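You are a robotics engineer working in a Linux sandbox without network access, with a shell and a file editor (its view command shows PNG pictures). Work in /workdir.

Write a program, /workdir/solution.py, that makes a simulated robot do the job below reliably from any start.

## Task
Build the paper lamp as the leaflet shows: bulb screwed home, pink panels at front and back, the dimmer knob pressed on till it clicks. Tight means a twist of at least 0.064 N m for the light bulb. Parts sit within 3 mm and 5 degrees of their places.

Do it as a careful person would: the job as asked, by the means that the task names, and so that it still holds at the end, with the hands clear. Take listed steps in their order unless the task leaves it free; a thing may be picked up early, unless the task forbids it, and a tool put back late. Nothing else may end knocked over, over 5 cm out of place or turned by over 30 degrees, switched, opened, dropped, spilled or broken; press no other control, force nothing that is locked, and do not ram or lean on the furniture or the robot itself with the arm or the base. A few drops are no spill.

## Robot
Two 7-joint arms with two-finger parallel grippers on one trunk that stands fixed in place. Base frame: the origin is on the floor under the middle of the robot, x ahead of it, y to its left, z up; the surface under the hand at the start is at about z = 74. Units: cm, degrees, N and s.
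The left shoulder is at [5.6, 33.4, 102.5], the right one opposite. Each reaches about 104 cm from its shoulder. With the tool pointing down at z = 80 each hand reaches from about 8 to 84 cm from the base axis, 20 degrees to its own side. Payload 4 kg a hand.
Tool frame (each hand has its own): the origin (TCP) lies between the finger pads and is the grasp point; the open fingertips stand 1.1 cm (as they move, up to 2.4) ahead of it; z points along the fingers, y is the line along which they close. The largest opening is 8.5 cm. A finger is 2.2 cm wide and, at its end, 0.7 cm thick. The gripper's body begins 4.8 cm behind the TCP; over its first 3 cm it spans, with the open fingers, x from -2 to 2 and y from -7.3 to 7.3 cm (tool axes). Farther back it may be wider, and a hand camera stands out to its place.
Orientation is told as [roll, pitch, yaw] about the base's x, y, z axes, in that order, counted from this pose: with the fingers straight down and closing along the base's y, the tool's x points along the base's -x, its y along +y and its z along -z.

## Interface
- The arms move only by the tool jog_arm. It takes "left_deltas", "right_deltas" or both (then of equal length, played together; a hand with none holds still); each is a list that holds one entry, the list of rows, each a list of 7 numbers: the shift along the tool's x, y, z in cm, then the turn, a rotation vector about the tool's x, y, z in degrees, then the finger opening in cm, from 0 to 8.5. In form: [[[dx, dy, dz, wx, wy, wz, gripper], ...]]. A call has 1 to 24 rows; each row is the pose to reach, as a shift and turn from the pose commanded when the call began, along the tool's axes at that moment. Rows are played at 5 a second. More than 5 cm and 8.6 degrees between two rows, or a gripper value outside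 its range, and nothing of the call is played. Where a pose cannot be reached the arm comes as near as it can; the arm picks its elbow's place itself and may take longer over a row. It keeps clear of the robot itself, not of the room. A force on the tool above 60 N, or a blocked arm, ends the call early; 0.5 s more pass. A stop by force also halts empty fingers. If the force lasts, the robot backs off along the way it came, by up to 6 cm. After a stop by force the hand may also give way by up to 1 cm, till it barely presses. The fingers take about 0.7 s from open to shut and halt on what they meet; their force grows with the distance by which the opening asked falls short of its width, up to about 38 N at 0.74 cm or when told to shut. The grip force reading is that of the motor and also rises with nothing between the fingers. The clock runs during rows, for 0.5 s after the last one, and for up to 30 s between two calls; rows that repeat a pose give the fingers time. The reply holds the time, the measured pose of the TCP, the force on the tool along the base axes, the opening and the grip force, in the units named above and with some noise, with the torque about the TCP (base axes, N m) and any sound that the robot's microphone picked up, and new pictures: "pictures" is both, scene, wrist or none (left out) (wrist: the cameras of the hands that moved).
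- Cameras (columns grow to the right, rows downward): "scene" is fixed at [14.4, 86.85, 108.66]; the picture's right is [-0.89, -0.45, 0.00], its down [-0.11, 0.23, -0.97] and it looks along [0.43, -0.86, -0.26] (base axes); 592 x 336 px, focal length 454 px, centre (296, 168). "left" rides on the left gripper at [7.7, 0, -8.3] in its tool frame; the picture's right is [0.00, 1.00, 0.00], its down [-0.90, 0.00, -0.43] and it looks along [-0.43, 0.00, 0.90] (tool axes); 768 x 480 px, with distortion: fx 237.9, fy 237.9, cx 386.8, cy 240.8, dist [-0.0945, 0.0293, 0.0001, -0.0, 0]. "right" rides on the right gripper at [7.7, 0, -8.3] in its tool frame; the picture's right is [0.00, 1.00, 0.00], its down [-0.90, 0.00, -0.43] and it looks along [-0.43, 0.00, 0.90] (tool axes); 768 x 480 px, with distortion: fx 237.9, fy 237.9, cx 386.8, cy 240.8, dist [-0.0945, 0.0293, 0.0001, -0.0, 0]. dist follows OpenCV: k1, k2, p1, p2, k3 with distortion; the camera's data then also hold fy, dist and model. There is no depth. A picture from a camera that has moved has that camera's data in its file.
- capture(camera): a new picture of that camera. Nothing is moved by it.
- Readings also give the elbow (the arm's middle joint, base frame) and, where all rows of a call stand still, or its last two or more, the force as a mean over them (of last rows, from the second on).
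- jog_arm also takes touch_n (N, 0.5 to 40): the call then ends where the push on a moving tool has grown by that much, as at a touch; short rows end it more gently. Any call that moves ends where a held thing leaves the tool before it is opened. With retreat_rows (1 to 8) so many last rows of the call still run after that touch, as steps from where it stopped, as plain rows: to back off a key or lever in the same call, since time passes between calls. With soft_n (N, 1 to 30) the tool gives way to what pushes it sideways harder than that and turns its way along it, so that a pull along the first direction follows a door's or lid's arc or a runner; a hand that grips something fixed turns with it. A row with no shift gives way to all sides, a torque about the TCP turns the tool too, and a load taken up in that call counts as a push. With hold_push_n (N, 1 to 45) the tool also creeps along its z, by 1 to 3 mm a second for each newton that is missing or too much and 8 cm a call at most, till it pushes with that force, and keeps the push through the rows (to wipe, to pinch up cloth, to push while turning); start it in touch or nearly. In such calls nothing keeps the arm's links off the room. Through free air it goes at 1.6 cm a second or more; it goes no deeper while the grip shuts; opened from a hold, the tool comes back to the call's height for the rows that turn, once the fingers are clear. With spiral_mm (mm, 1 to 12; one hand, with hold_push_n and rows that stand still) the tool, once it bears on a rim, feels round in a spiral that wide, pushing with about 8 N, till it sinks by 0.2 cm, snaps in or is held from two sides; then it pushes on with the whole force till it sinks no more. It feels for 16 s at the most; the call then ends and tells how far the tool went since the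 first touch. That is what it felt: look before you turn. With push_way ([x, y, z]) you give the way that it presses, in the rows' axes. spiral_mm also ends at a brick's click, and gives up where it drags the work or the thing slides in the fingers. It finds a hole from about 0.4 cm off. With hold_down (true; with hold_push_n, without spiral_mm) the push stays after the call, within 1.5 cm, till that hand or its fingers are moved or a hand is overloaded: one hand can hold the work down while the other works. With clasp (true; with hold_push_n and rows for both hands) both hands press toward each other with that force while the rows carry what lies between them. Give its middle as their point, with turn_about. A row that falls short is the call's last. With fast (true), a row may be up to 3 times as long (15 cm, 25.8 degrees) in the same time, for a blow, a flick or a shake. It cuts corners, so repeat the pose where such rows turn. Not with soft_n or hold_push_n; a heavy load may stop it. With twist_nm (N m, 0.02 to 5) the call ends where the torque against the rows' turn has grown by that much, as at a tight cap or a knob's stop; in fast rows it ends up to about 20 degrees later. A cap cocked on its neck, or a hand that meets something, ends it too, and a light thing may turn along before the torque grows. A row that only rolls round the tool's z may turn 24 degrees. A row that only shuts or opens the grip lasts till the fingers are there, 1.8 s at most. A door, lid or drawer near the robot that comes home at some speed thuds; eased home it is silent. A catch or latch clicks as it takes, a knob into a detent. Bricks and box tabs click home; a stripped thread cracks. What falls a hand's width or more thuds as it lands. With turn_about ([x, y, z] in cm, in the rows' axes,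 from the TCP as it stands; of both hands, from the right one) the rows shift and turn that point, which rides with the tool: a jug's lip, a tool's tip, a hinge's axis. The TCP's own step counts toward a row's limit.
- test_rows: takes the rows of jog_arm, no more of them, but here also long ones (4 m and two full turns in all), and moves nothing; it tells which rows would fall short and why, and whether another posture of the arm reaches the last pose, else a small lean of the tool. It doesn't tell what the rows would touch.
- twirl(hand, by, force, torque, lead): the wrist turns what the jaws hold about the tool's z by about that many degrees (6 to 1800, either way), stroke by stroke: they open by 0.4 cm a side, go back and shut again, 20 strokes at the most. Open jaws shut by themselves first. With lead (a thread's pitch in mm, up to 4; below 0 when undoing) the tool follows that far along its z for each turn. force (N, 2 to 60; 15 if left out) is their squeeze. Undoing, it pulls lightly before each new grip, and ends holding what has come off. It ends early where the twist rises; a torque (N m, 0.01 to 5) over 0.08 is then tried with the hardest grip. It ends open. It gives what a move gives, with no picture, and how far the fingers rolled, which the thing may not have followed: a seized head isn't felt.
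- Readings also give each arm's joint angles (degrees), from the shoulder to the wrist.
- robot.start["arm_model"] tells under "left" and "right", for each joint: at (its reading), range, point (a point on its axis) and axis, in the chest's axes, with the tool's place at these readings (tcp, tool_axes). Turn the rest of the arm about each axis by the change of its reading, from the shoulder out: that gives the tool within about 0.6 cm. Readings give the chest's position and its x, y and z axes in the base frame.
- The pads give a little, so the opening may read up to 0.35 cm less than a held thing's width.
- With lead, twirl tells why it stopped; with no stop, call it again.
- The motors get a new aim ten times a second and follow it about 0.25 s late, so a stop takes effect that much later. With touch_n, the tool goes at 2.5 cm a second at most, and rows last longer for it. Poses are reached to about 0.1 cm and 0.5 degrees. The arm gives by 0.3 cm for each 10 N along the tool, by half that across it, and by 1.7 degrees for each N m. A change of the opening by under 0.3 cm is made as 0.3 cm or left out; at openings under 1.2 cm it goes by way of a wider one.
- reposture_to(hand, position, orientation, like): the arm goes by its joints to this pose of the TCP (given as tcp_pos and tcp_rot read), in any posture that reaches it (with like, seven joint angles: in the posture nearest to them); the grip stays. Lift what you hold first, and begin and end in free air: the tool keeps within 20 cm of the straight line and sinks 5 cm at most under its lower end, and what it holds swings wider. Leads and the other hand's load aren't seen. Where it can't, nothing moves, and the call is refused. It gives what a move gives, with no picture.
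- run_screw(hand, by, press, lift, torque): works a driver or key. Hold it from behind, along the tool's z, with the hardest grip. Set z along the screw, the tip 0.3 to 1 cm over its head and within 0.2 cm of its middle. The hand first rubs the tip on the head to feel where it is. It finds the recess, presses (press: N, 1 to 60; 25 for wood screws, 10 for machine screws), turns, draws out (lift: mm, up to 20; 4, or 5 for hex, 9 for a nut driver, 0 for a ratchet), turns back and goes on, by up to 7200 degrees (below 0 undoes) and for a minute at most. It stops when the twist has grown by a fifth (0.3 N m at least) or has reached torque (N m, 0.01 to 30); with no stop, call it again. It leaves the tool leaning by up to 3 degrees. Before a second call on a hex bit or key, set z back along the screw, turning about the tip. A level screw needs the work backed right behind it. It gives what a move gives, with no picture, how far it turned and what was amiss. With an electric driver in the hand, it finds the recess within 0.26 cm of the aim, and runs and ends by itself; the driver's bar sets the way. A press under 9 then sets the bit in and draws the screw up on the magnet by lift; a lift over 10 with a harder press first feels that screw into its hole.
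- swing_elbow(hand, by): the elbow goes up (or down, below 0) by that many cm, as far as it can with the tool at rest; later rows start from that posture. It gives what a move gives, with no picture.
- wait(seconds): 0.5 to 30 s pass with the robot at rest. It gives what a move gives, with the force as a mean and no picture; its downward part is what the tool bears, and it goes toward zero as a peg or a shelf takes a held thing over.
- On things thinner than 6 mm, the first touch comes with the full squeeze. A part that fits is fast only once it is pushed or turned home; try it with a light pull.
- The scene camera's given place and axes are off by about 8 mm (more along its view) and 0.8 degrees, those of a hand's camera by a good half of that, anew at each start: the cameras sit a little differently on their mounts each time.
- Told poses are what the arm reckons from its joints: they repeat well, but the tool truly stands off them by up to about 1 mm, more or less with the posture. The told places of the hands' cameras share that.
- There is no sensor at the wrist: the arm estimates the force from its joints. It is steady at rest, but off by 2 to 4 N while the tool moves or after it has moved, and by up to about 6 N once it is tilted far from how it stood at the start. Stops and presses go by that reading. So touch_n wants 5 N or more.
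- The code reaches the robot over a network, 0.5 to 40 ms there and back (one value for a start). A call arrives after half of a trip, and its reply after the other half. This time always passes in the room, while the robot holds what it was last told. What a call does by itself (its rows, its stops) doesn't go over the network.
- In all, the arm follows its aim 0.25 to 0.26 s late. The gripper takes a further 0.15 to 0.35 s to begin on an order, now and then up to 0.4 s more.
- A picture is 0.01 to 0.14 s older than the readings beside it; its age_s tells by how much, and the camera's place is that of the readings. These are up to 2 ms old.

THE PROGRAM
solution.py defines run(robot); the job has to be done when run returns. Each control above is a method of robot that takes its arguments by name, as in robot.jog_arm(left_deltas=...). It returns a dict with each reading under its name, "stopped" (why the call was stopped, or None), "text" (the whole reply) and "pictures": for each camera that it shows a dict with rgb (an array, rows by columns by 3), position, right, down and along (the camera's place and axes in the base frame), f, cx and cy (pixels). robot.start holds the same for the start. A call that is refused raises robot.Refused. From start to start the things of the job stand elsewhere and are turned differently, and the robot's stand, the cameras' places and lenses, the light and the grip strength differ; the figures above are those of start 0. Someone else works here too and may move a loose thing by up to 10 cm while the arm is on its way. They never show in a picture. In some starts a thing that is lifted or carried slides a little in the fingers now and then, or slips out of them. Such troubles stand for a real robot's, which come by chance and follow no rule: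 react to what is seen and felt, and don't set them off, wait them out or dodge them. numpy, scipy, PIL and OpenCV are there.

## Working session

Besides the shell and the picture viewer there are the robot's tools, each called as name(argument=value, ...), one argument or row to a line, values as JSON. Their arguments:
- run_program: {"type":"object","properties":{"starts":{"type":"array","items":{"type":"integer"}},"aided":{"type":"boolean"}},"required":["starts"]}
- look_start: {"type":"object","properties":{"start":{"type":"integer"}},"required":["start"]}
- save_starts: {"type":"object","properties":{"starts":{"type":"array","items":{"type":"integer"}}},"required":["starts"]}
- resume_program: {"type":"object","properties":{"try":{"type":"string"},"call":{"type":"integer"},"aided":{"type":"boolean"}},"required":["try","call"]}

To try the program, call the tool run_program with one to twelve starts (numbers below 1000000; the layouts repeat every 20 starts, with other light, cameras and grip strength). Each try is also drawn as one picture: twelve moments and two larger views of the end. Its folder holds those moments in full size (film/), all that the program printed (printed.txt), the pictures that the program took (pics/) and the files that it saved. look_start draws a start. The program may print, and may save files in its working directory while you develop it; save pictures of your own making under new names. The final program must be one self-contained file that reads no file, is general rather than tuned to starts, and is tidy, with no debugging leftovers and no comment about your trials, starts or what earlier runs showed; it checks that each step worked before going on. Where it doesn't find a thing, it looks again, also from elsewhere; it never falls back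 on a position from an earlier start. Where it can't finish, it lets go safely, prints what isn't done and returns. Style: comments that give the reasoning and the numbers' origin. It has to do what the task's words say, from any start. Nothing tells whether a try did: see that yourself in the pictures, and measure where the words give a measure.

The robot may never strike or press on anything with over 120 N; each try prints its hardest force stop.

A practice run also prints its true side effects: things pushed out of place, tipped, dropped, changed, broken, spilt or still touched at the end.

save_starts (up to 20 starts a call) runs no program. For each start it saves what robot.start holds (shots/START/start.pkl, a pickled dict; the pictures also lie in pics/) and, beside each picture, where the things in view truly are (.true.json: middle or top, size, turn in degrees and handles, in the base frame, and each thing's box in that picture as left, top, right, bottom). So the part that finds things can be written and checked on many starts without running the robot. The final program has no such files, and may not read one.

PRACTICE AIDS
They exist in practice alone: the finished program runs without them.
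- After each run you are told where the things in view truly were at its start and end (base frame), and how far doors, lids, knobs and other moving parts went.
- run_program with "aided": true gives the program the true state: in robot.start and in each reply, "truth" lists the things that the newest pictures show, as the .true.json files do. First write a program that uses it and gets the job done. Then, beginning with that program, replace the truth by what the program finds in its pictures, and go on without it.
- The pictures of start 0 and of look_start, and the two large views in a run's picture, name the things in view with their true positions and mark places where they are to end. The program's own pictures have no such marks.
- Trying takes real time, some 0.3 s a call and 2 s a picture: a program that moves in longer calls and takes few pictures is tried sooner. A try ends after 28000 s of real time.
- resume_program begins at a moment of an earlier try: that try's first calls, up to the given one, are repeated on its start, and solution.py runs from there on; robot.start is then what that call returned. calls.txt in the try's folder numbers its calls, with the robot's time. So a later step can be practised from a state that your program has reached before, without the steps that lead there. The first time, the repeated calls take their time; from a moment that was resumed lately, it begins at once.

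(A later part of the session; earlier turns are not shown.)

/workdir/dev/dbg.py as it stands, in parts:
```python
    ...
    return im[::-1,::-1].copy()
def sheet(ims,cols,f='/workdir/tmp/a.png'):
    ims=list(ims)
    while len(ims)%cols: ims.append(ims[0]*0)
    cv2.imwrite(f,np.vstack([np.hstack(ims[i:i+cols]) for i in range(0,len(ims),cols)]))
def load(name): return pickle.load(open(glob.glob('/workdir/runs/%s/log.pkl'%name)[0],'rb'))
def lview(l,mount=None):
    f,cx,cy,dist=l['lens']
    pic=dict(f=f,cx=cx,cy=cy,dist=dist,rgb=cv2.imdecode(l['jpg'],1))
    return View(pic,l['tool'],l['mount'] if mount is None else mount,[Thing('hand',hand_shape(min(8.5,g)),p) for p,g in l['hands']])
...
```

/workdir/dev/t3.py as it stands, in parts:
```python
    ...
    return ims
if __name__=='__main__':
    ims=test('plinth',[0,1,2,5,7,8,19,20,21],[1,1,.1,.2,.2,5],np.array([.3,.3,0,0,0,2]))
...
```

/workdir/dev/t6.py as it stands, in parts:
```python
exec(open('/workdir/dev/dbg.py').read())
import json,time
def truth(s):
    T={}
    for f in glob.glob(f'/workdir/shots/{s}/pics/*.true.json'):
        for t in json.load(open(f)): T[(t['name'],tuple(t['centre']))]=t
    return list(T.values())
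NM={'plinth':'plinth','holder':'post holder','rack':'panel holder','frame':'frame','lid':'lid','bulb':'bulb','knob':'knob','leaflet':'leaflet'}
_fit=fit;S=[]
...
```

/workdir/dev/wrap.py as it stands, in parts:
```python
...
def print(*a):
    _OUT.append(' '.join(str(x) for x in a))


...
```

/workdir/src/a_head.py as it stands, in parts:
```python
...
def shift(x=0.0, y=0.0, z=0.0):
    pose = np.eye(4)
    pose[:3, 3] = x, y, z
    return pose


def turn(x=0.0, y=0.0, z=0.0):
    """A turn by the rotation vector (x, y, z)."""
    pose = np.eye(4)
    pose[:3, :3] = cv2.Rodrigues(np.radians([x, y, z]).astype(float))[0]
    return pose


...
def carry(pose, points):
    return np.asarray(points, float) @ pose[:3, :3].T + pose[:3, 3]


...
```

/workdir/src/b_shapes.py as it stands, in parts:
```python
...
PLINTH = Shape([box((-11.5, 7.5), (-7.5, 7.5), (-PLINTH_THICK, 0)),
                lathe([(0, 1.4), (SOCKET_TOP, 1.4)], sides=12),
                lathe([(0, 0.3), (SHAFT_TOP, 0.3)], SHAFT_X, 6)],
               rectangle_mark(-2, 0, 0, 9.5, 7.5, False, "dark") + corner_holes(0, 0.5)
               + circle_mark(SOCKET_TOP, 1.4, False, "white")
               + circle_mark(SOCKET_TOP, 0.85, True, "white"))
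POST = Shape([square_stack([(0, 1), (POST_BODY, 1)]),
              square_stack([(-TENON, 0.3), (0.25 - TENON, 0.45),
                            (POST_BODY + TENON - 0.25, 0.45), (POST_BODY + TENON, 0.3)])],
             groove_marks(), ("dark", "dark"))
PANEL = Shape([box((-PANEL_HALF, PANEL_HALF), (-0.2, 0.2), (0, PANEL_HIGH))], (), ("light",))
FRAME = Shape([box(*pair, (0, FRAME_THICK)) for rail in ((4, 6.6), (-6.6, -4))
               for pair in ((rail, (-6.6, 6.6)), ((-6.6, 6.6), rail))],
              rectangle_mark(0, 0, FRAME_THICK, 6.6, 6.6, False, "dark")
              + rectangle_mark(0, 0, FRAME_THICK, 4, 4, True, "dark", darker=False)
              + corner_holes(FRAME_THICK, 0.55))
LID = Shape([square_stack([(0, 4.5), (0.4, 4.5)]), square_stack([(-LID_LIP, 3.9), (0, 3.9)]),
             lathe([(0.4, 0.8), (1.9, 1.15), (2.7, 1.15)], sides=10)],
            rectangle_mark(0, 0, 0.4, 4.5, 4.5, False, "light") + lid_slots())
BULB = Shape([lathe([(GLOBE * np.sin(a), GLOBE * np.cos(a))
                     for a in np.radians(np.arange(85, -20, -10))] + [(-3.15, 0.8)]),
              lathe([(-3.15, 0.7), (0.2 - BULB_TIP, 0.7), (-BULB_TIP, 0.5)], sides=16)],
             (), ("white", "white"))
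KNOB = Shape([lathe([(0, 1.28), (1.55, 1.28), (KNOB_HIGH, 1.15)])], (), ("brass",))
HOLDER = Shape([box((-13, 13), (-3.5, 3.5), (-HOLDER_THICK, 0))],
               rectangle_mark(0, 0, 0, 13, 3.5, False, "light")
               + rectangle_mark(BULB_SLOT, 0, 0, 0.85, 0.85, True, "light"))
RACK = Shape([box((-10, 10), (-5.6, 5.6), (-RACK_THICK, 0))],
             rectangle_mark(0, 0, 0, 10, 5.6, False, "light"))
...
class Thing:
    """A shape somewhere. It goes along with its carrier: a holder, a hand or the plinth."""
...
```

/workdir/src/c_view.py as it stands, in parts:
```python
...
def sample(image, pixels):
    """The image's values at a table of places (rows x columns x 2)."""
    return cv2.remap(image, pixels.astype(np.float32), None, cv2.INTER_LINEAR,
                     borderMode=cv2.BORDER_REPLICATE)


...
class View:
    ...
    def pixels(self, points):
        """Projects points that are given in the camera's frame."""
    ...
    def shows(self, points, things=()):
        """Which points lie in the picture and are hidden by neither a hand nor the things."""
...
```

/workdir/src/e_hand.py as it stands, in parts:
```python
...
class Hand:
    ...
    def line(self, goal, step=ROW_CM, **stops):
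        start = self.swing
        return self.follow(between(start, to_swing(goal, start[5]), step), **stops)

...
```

```bash
cd /workdir; sed -i "s/for t in json.load(open(f)):/for t in json.load(open(f))['things']:/" dev/t6.py; python3 dev/t6.py "[0,1,11,13,4,8]" | cut -c1-190
```

```text
011_start0
  plinth   0.93 err [ 0.01 -0.02] 0.9s [(np.float64(0.49), [54, -5], -180), (np.float64(0.17), [89, 42], -177), (np.float64(0.31), [61, -5], 0)]
  leaflet  0.82 err None 0.6s [(np.float64(0.43), [83, 0], 2), (np.float64(0.6), [81, 4], -5), (np.float64(0.28), [84, 3], 7), (np.float64(0.42), [84, -3], 6), (np.float64(0.74), [81, -2], -
  holder   NOT FOUND [(np.float64(0.4), [69, 20], 89), (np.float64(0.54), [69, 20], -91), (np.float64(0.21), [69, 17], 90), (np.float64(0.26), [69, 17], -89), (np.float64(0.19), [85, 44], 93
  rack     0.63 err None 0.7s [(np.float64(0.41), [87, 45], 94), (np.float64(0.32), [90, 41], 7), (np.float64(0.3), [64, -34], 78), (np.float64(0.21), [89, 41], 180), (np.float64(0.16), [69,
  frame    0.92 err [ 0.04 -0.03] 0.7s [(np.float64(0.19), [89, 41], 1), (np.float64(0.16), [90, 41], 85), (np.float64(0.17), [44, 16], 87), (np.float64(0.15), [89, 44], 4), (np.float64(0.15
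  lid      0.94 err [-0.12 -0.1 ] 0.8s [(np.float64(0.23), [70, 12], -1), (np.float64(0.22), [70, 12], 88), (np.float64(0.19), [70, 29], -1), (np.float64(0.19), [70, 29], 89)]
  bulb     0.60 err [ 0.03 -0.02] 0.8s [(np.float64(0.33), [58, 12], -176), (np.float64(0.3), [58, 12], -102), (np.float64(0.38), [58, 12], 9), (np.float64(0.36), [58, 12], 83)]
  knob     0.97 err [ 0.03 -0.03] 0.7s [(np.float64(0.0), [58, 13], 0)]
011_start8
  plinth   0.97 err [ 0.06 -0.02] 0.9s [(np.float64(0.52), [44, 0], -180), (np.float64(0.32), [51, 0], 0), (np.float64(0.33), [45, 0], 0), (np.float64(0.34), [41, 0], -180)]
  leaflet  0.85 err None 0.7s [(np.float64(0.68), [70, 5], 5), (np.float64(0.65), [70, 10], 5), (np.float64(0.58), [70, 14], 5), (np.float64(0.64), [70, 3], 5), (np.float64(0.06), [67, 8], 7
  holder   0.84 err [-0.13  0.1 ] 1.9s [(np.float64(0.84), [58, 23], -78), (np.float64(0.68), [58, 23], 102), (np.float64(0.19), [59, 20], -79), (np.float64(0.21), [59, 20], 102), (np.float6
  rack     0.98 err None 0.9s [(np.float64(0.61), [59, -31], 97), (np.float64(0.67), [77, 49], 93), (np.float64(0.7), [58, -26], 97), (np.float64(0.64), [82, 45], 4), (np.float64(0.61), [82,
  frame    0.74 err [-0.03 -0.01] 0.9s [(np.float64(0.14), [32, 24], -1), (np.float64(0.16), [86, 47], 1), (np.float64(0.1), [87, 46], 85)]
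  lid      0.96 err [-0.11 -0.09] 1.0s [(np.float64(0.25), [32, 41], 91), (np.float64(0.33), [78, 44], 3), (np.float64(0.33), [78, 45], 93), (np.float64(0.36), [77, 57], 3), (np.float64(0.36
  bulb     0.77 err [0.01 0.11] 1.2s [(np.float64(0.3), [46, 16], -85), (np.float64(0.57), [85, -11], 175), (np.float64(0.28), [46, 17], -137), (np.float64(0.61), [81, -11], 18), (np.float64
  knob     0.85 err [ 0.05 -0.03] 0.9s [(np.float64(0.0), [46, 18], 0)]
012_start3
  plinth   0.96 err [-0.02 -0.02] 1.1s [(np.float64(0.49), [49, -10], 180), (np.float64(0.31), [56, -10], 0), (np.float64(0.31), [50, -10], 0), (np.float64(0.34), [46, -10], 180)]
  leaflet  0.75 err None 0.6s [(np.float64(0.41), [89, 0], 4), (np.float64(0.6), [76, -2], -5), (np.float64(0.49), [76, 3], -5), (np.float64(0.34), [89, 2], 3), (np.float64(0.46), [76, 6], -
  holder   0.80 err [0.03 0.01] 1.9s [(np.float64(0.15), [89, 33], -3), (np.float64(0.15), [90, 33], 179), (np.float64(0.67), [67, 16], 92), (np.float64(0.8), [67, 16], -88), (np.float64(0.1
  rack     0.96 err [-0.06 -0.07] 0.9s [(np.float64(0.72), [87, 36], 3), (np.float64(0.58), [82, 40], 93), (np.float64(0.58), [63, -36], 66), (np.float64(0.65), [61, -41], 66), (np.float64(0
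  frame    0.92 err [0.12 0.01] 1.1s [(np.float64(0.19), [21, 3], 0), (np.float64(0.52), [21, -48], 0), (np.float64(0.1), [21, -12], 3), (np.float64(0.26), [20, -48], 82)]
  lid      0.96 err [ 0.07 -0.02] 0.9s [(np.float64(0.4), [54, 30], 107), (np.float64(0.41), [83, 34], 4), (np.float64(0.41), [83, 34], 93), (np.float64(0.39), [82, 50], 2), (np.float64(0.41
  bulb     0.80 err [ 9.97 11.84] 1.1s [(np.float64(0.16), [26, -11], 105), (np.float64(0.48), [88, -20], -7), (np.float64(0.61), [88, -20], 163), (np.float64(0.66), [85, -20], 6), (np.float
  knob     0.97 err [0.02 0.06] 0.7s []
012_start6
  plinth   0.97 err [0.04 0.02] 0.9s [(np.float64(0.51), [44, -15], 180), (np.float64(0.32), [51, -15], 0), (np.float64(0.32), [45, -15], 0), (np.float64(0.31), [41, -15], 180)]
  leaflet  0.88 err [-2.46 -0.09] 0.7s [(np.float64(0.68), [68, -12], 1), (np.float64(0.7), [68, -18], 1), (np.float64(0.63), [68, -9], 1), (np.float64(0.67), [68, -20], 1), (np.float64(0.3)
  holder   0.73 err [ 0.14 -0.07] 2.0s [(np.float64(0.65), [59, 11], 96), (np.float64(0.73), [59, 11], -84), (np.float64(0.26), [60, 9], 97), (np.float64(0.3), [60, 8], -83), (np.float64(0.1
  rack     0.98 err [-0.08 -0.02] 1.0s [(np.float64(0.57), [82, 30], 2), (np.float64(0.51), [78, 34], 93), (np.float64(0.57), [77, 42], 94), (np.float64(0.56), [82, 30], -178), (np.float64(0
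  frame    0.96 err [ 0.07 -0.02] 0.8s [(np.float64(0.27), [37, 3], 92)]
  lid      0.90 err [-0.   -0.07] 0.9s [(np.float64(0.24), [46, 28], 45), (np.float64(0.31), [78, 29], -3), (np.float64(0.31), [78, 29], 88), (np.float64(0.36), [44, 28], 7)]
  bulb     0.80 err [0.1  0.05] 0.9s [(np.float64(0.29), [60, -9], 145), (np.float64(0.56), [61, -9], -73), (np.float64(0.41), [61, -9], 168), (np.float64(0.35), [61, -9], 99), (np.float64(0
  knob     0.74 err [0.1  0.14] 0.6s [(np.float64(0.0), [62, -9], 0)]
012_start17
  plinth   0.78 err [-0.01  0.05] 0.8s [(np.float64(0.41), [49, -10], -179), (np.float64(0.25), [56, -10], 0), (np.float64(0.25), [50, -10], 0), (np.float64(0.23), [46, -10], -179)]
  leaflet  0.72 err None 0.6s [(np.float64(0.63), [74, -20], -4), (np.float64(0.58), [75, -15], -4), (np.float64(0.53), [74, -23], -4), (np.float64(0.58), [75, -11], -4), (np.float64(0.6), [
  holder   0.80 err [-0.03  0.09] 1.9s [(np.float64(0.63), [57, 21], 95), (np.float64(0.8), [57, 20], -85), (np.float64(0.22), [57, 17], -84), (np.float64(0.22), [58, 18], 96), (np.float64(0
  rack     0.80 err [-0.13  0.05] 0.9s [(np.float64(0.61), [86, 36], 3), (np.float64(0.58), [82, 40], 94), (np.float64(0.47), [61, -30], 98), (np.float64(0.42), [62, -37], 98), (np.float64(0
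  frame    0.62 err [-0.07  0.03] 0.9s [(np.float64(0.16), [21, -14], 0), (np.float64(0.26), [21, 2], -1), (np.float64(0.16), [20, -14], 85), (np.float64(0.2), [20, 3], 85)]
  lid      0.79 err [0.05 0.11] 1.0s [(np.float64(0.25), [70, 18], 82), (np.float64(0.27), [70, 18], 0), (np.float64(0.4), [82, 35], 3), (np.float64(0.41), [82, 35], 93), (np.float64(0.39), 
  bulb     0.65 err [27.92  0.27] 1.1s [(np.float64(0.6), [52, 2], 171), (np.float64(0.23), [53, 2], 3), (np.float64(0.21), [53, 2], -45), (np.float64(0.28), [52, 2], 51), (np.float64(0.36),
  knob     0.69 err [0.46 0.07] 0.7s [(np.float64(0.0), [52, 2], 0)]
012_start11
  plinth   0.95 err [ 0.02 -0.02] 0.8s [(np.float64(0.49), [54, -10], 180), (np.float64(0.07), [86, 37], -179), (np.float64(0.32), [61, -10], 0), (np.float64(0.31), [55, -10], 0)]
  leaflet  0.74 err [-2.32  0.07] 0.7s [(np.float64(0.33), [84, -15], -2), (np.float64(0.65), [81, -19], 1), (np.float64(0.27), [84, -18], -3), (np.float64(0.58), [81, -13], 1), (np.float64(
  holder   0.75 err [0.03 0.03] 1.9s [(np.float64(0.75), [70, 21], -80), (np.float64(0.64), [70, 21], 100), (np.float64(0.11), [85, 43], 92), (np.float64(0.14), [85, 43], -90), (np.float64(0
  rack     0.98 err [ 0.01 -0.03] 0.9s [(np.float64(0.63), [92, 36], 3), (np.float64(0.64), [92, 36], -177), (np.float64(0.62), [87, 40], 93), (np.float64(0.52), [66, -33], 97), (np.float64(
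  frame    0.88 err [0.14 0.05] 0.9s [(np.float64(0.22), [49, 10], 90), (np.float64(0.04), [89, 36], 2), (np.float64(0.14), [26, 3], 0)]
  lid      0.94 err [ 0.11 -0.02] 1.0s [(np.float64(0.16), [45, 25], 51), (np.float64(0.38), [88, 34], 2), (np.float64(0.37), [88, 34], 92), (np.float64(0.08), [28, -4], 0)]
  bulb     0.73 err [0.08 0.02] 1.1s [(np.float64(0.39), [70, 3], 168), (np.float64(0.33), [71, 3], 121), (np.float64(0.5), [71, 3], -5), (np.float64(0.51), [71, 3], -155), (np.float64(0.42)
  knob     0.81 err [0.   0.02] 0.8s []
012_start13
  plinth   0.98 err [ 0.06 -0.05] 0.9s [(np.float64(0.52), [49, -5], -180), (np.float64(0.29), [56, -5], 0), (np.float64(0.31), [50, -5], 0), (np.float64(0.32), [46, -5], 180)]
  leaflet  0.92 err [-2.54 -0.19] 0.8s [(np.float64(0.69), [75, -9], 1), (np.float64(0.26), [90, -12], 3), (np.float64(0.7), [75, -13], 1), (np.float64(0.62), [75, -6], 1), (np.float64(0.32)
  holder   0.87 err [-0.08  0.05] 1.9s [(np.float64(0.67), [64, 21], 92), (np.float64(0.87), [64, 21], -88), (np.float64(0.11), [90, 38], 2), (np.float64(0.09), [90, 38], -179), (np.float64(
  rack     0.81 err [-0.06 -0.05] 1.0s [(np.float64(0.31), [64, -39], 118), (np.float64(0.57), [87, 40], 3), (np.float64(0.56), [82, 44], 93), (np.float64(0.57), [87, 40], -177), (np.float64
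  frame    0.98 err [0.04 0.1 ] 1.0s [(np.float64(0.16), [46, 21], 88), (np.float64(0.18), [21, 3], 0), (np.float64(0.32), [21, -47], 0), (np.float64(0.11), [21, -10], 1), (np.float64(0.14),
  lid      0.96 err [-0.03 -0.04] 1.0s [(np.float64(0.22), [49, 39], 45), (np.float64(0.35), [83, 39], 3), (np.float64(0.34), [82, 39], 93), (np.float64(0.41), [50, 36], 6)]
  bulb     0.74 err [ 0.14 -0.02] 0.9s [(np.float64(0.44), [53, 7], -80), (np.float64(0.24), [52, 7], 162), (np.float64(0.39), [53, 7], 74), (np.float64(0.35), [53, 7], -138)]
  knob     0.82 err [ 0.05 -0.01] 0.6s [(np.float64(0.0), [53, 7], 0)]
012_start19
  plinth   0.98 err [-0.01 -0.03] 0.7s [(np.float64(0.55), [44, -5], -180), (np.float64(0.31), [51, -5], 0), (np.float64(0.26), [48, -1], 90)]
  leaflet  0.78 err [-2.36  0.91] 0.6s [(np.float64(0.58), [70, -13], -6), (np.float64(0.6), [71, -5], -6), (np.float64(0.51), [69, -16], -6), (np.float64(0.63), [71, -2], -6)]
  holder   0.86 err [0.02 0.04] 1.8s [(np.float64(0.63), [52, 25], 115), (np.float64(0.86), [52, 25], -65), (np.float64(0.28), [53, 23], -65), (np.float64(0.2), [53, 22], 115), (np.float64(0
  rack     0.98 err [-0.03  0.09] 0.9s [(np.float64(0.66), [57, -25], 80), (np.float64(0.63), [56, -30], 80), (np.float64(0.58), [82, 40], 3), (np.float64(0.67), [78, 44], 93), (np.float64(0
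  frame    0.78 err [-0.05  0.05] 0.9s [(np.float64(0.17), [33, 14], 86)]
  lid      0.96 err [0.03 0.  ] 0.9s [(np.float64(0.34), [78, 39], 3), (np.float64(0.24), [34, 37], 97), (np.float64(0.34), [78, 39], 93), (np.float64(0.32), [77, 57], -3), (np.float64(0.29)
  bulb     0.81 err [ 0.2  -0.01] 1.0s [(np.float64(0.33), [62, 2], 97), (np.float64(0.55), [62, 0], -65), (np.float64(0.32), [61, 1], 144), (np.float64(0.41), [62, 0], 30), (np.float64(0.71
  knob     0.70 err [0.05 0.02] 0.8s [(np.float64(0.0), [62, 1], 0)]
```

```bash
cd /workdir; cat > dev/t7.py <<'EOF'
exec(open('/workdir/dev/dbg.py').read())
import json
def world(log):
    T={}
    for l in log:
        for t in l['truth'] or []: T[(t['name'],tuple(t['centre']))]=t
    W=[]
    for t in T.values():
        n=t['name'];x,y,z=t['centre'];a=t['yaw']
        if 'plinth' in n: W.append(Thing('plinth',PLINTH,shift(x+2,y,76.6)))
        elif 'post holder' in n: W.append(Thing('holder',HOLDER,shift(x,y,76.2)@turn(z=a)))
        elif 'panel holder' in n: W.append(Thing('rack',RACK,shift(x,y,76.6)@turn(z=a)))
        elif 'post' in n: W.append(Thing('post',POST,shift(x,y,76.2)@turn(z=a)))
        elif 'panel' in n: W.append(Thing(n.split()[0],PANEL,shift(x,y,74.6)@turn(z=a)))
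        elif 'frame' in n: W.append(Thing('frame',FRAME,shift(x,y,74)@turn(z=a)))
        elif 'lid' in n: W.append(Thing('lid',LID,shift(x,y,74.6)@turn(z=a)))
        elif 'knob' in n: W.append(Thing('knob',KNOB,shift(x,y,74)))
        elif 'bulb' in n and t['tilt']>50: W.append(Thing('bulb',BULB,shift(x,y,z)@turn(z=a)@turn(y=78)@shift(z=1.45)))
        elif 'bulb' in n: W.append(Thing('bulb',BULB,shift(x,y,z+1.45)))
    return W
def grid(xs,ys,zs): return np.array(list(itertools.product(xs,ys,zs)),float)
L=np.linspace
PTS={'plinth':grid(L(-7,7,8),[-6.8,-3.5,3.5,6.8],[0]),'holder':grid(L(-12,12,12),[-2.7,2.7],[0]),'rack':grid([-9,-4.8,0,4.8,9],L(-4.8,4.8,5),[0]),
'post':grid([0],[0],L(1,13,12)),'pink':grid([-1,0,1],[0],[3,4,5,6,8,11.5,12]),'white':grid([-1,0,1],[0],[3,4,5,6,8,11.5,12]),
'frame':np.vstack([grid(L(-4,4,6),[-5.3,5.3],[1.2]),grid([-5.3,5.3],L(-4,4,6),[1.2])]),'lid':grid([-3.95,3.95],L(-3.9,3.9,7),[.4]),'knob':grid([-.5,0,.5],[-.5,0,.5],[1.2]),'bulb':grid([-.7,0,.7],[-.7,0,.7],[-.7,0,.7])}
if __name__=='__main__':
  import matplotlib; matplotlib.use('Agg'); import matplotlib.pyplot as plt
  D={}
  for n in ['011_start0','011_start8','012_start3','012_start6','012_start17','012_start11','012_start13','012_start19']:
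    log=load(n);M={l['arm']:l['mount'] for l in log};W=world(log)
    for i,l in enumerate(log):
        v=lview(l,M[l['arm']])
        logs=np.log(cv2.GaussianBlur(v.rgb,(0,0),.8)+4);logs[...,0]-=logs[...,1];logs[...,2]-=logs[...,1]
        table=(logs[...,0]<-0.1)&(logs[...,2]<0)&(logs[...,1]>4);med=np.median(logs[table],axis=0)
        if i in(0,1): print(n,i,med,table.sum())
        logs=(logs-med).astype(np.float32)
        def add(k,P,oth):
            P=P[v.shows(P,oth)]
            if len(P)>2: D.setdefault(k,[]).append(sample(logs,v.pixels(carry(inv(v.pose),P))[None])[0])
        for t in W:
            add(t.name,carry(t.pose,PTS[t.name]),[o for o in W if o is not t])
            if t.name=='bulb': add('cap',carry(t.pose,grid([0],[0],[-3.5,-3.8,-4.1])),[o for o in W if o is not t])
        add('table',grid(L(30,64,8),L(-45,45,12),[74]),W)
  fig,ax=plt.subplots(1,3,figsize=(21,8))
  for k,v in D.items():
    a=np.vstack(v);a=a[np.random.permutation(len(a))[:500]]
    print(k,np.percentile(a,[5,50,95],axis=0).T.round(2).tolist())
    ax[0].plot(a[:,0],a[:,2],'.',ms=4,label=k);ax[1].plot(a[:,0],a[:,1],'.',ms=4);ax[2].plot(a[:,2],a[:,1],'.',ms=4)
  ax[0].legend(markerscale=4);ax[0].set_xlabel('red');ax[0].set_ylabel('blue');ax[1].set_ylabel('bright');ax[2].set_xlabel('blue')
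  for a in ax:a.grid()
  plt.tight_layout();plt.savefig('/workdir/tmp/a.png',dpi=85)
EOF
python3 dev/t7.py 2>&1 | cut -c1-200
```

```text
Traceback (most recent call last):
  File "/workdir/dev/t7.py", line 27, in <module>
    import matplotlib; matplotlib.use('Agg'); import matplotlib.pyplot as plt
    ^^^^^^^^^^^^^^^^^
ModuleNotFoundError: No module named 'matplotlib'
```

```bash
cd /workdir; python3 - <<'EOF'
s=open('dev/t7.py').read()
s=s.replace("  import matplotlib; matplotlib.use('Agg'); import matplotlib.pyplot as plt\n","")
i=s.index("  fig,ax=")
s=s[:i]+'''  im=np.full((700,2000,3),255,np.uint8)
  C=[(0,0,160),(0,160,255),(0,200,200),(40,40,40),(200,0,255),(255,120,0),(100,60,160),(0,220,120),(0,120,120),(255,200,120),(160,0,0),(0,150,0)]
  def px(k,a,b):
    return (int(330+(a+.3)*0+ (a-.35)*480),int(180-b*330)) if k==0 else (int(1000+(a-.35)*480),int(220-b*190)) if k==1 else (int(1780+a*280),int(220-b*190))
  for k in range(3):
    for g in np.arange(-1.5,1.01,.25):
      if (k<2 and -.3<g<1.01) or (k==2 and g<.6): cv2.line(im,(px(k,g,0)[0],0),(px(k,g,0)[0],700),(220,220,220));cv2.putText(im,'%.2f'%g,(px(k,g,0)[0]-15,690),0,.4,(0,0,0))
    for g in np.arange(-2.5,1.01,.25):
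      x=k*667;y=px(k,0,g)[1];cv2.line(im,(x,y),(x+660,y),(220,220,220));cv2.putText(im,'%.2f'%g,(x,y),0,.4,(0,0,0))
  for j,(k,v) in enumerate(D.items()):
    a=np.vstack(v);print(k,np.percentile(a,[3,50,97],axis=0).T.astype(float).round(2).tolist());a=a[np.random.permutation(len(a))[:500]]
    cv2.putText(im,k,(50,420+20*j),0,.6,C[j],2)
    for r,br,bl in a:
      for q in (px(0,r,bl),px(1,r,br),px(2,bl,br)): cv2.circle(im,q,2,C[j],-1)
  cv2.imwrite('/workdir/tmp/a.png',im)
'''
open('dev/t7.py','w').write(s)
EOF
python3 dev/t7.py 2>&1 | cut -c1-200
```

```text
011_start0 0 [-0.21  4.85 -0.09] 118302
011_start0 1 [-0.22  4.89 -0.19] 133281
011_start8 0 [-0.23  4.8  -0.17] 166786
011_start8 1 [-0.2   4.79 -0.17] 166300
012_start3 0 [-0.23  4.87 -0.18] 134242
012_start3 1 [-0.19  4.86 -0.21] 168109
012_start6 0 [-0.23  5.01 -0.19] 137471
012_start6 1 [-0.25  4.87 -0.17] 182197
012_start17 0 [-0.22  4.72 -0.21] 125775
012_start17 1 [-0.16  4.89 -0.25] 152516
012_start11 0 [-0.21  4.82 -0.19] 106441
012_start11 1 [-0.25  4.87 -0.19] 131174
012_start13 0 [-0.2   4.88 -0.19] 144283
012_start13 1 [-0.24  4.84 -0.19] 148037
012_start19 0 [-0.21  4.76 -0.21] 147175
012_start19 1 [-0.23  4.83 -0.19] 178628
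post [[0.44, 0.54, 0.62], [-1.74, -1.07, -0.68], [-0.37, -0.2, -0.08]]
pink [[0.36, 0.64, 0.71], [-0.92, -0.27, 0.18], [-0.19, 0.16, 0.25]]
frame [[0.4, 0.5, 0.56], [-0.68, -0.48, -0.21], [-0.11, -0.04, 0.06]]
lid [[0.32, 0.37, 0.4], [0.04, 0.3, 0.49], [-0.19, -0.14, -0.1]]
bulb [[-0.02, 0.21, 0.24], [-0.59, 0.32, 0.71], [-0.01, 0.11, 0.17]]
cap [[-0.02, 0.22, 0.26], [-0.66, 0.35, 0.7], [-0.05, 0.07, 0.16]]
knob [[0.44, 0.51, 0.73], [-0.54, -0.27, -0.02], [-1.15, -1.02, -0.81]]
rack [[0.38, 0.4, 0.45], [-0.42, 0.09, 0.25], [-0.2, -0.17, -0.14]]
plinth [[0.44, 0.51, 0.57], [-0.77, -0.61, -0.41], [-0.14, -0.08, -0.0]]
holder [[0.36, 0.38, 0.42], [-0.35, 0.29, 0.44], [-0.19, -0.15, -0.12]]
table [[-0.03, -0.0, 0.22], [-0.39, 0.01, 0.23], [-0.06, 0.0, 0.04]]
white [[0.27, 0.34, 0.43], [-0.69, -0.12, 0.29], [-0.18, 0.01, 0.1]]
```

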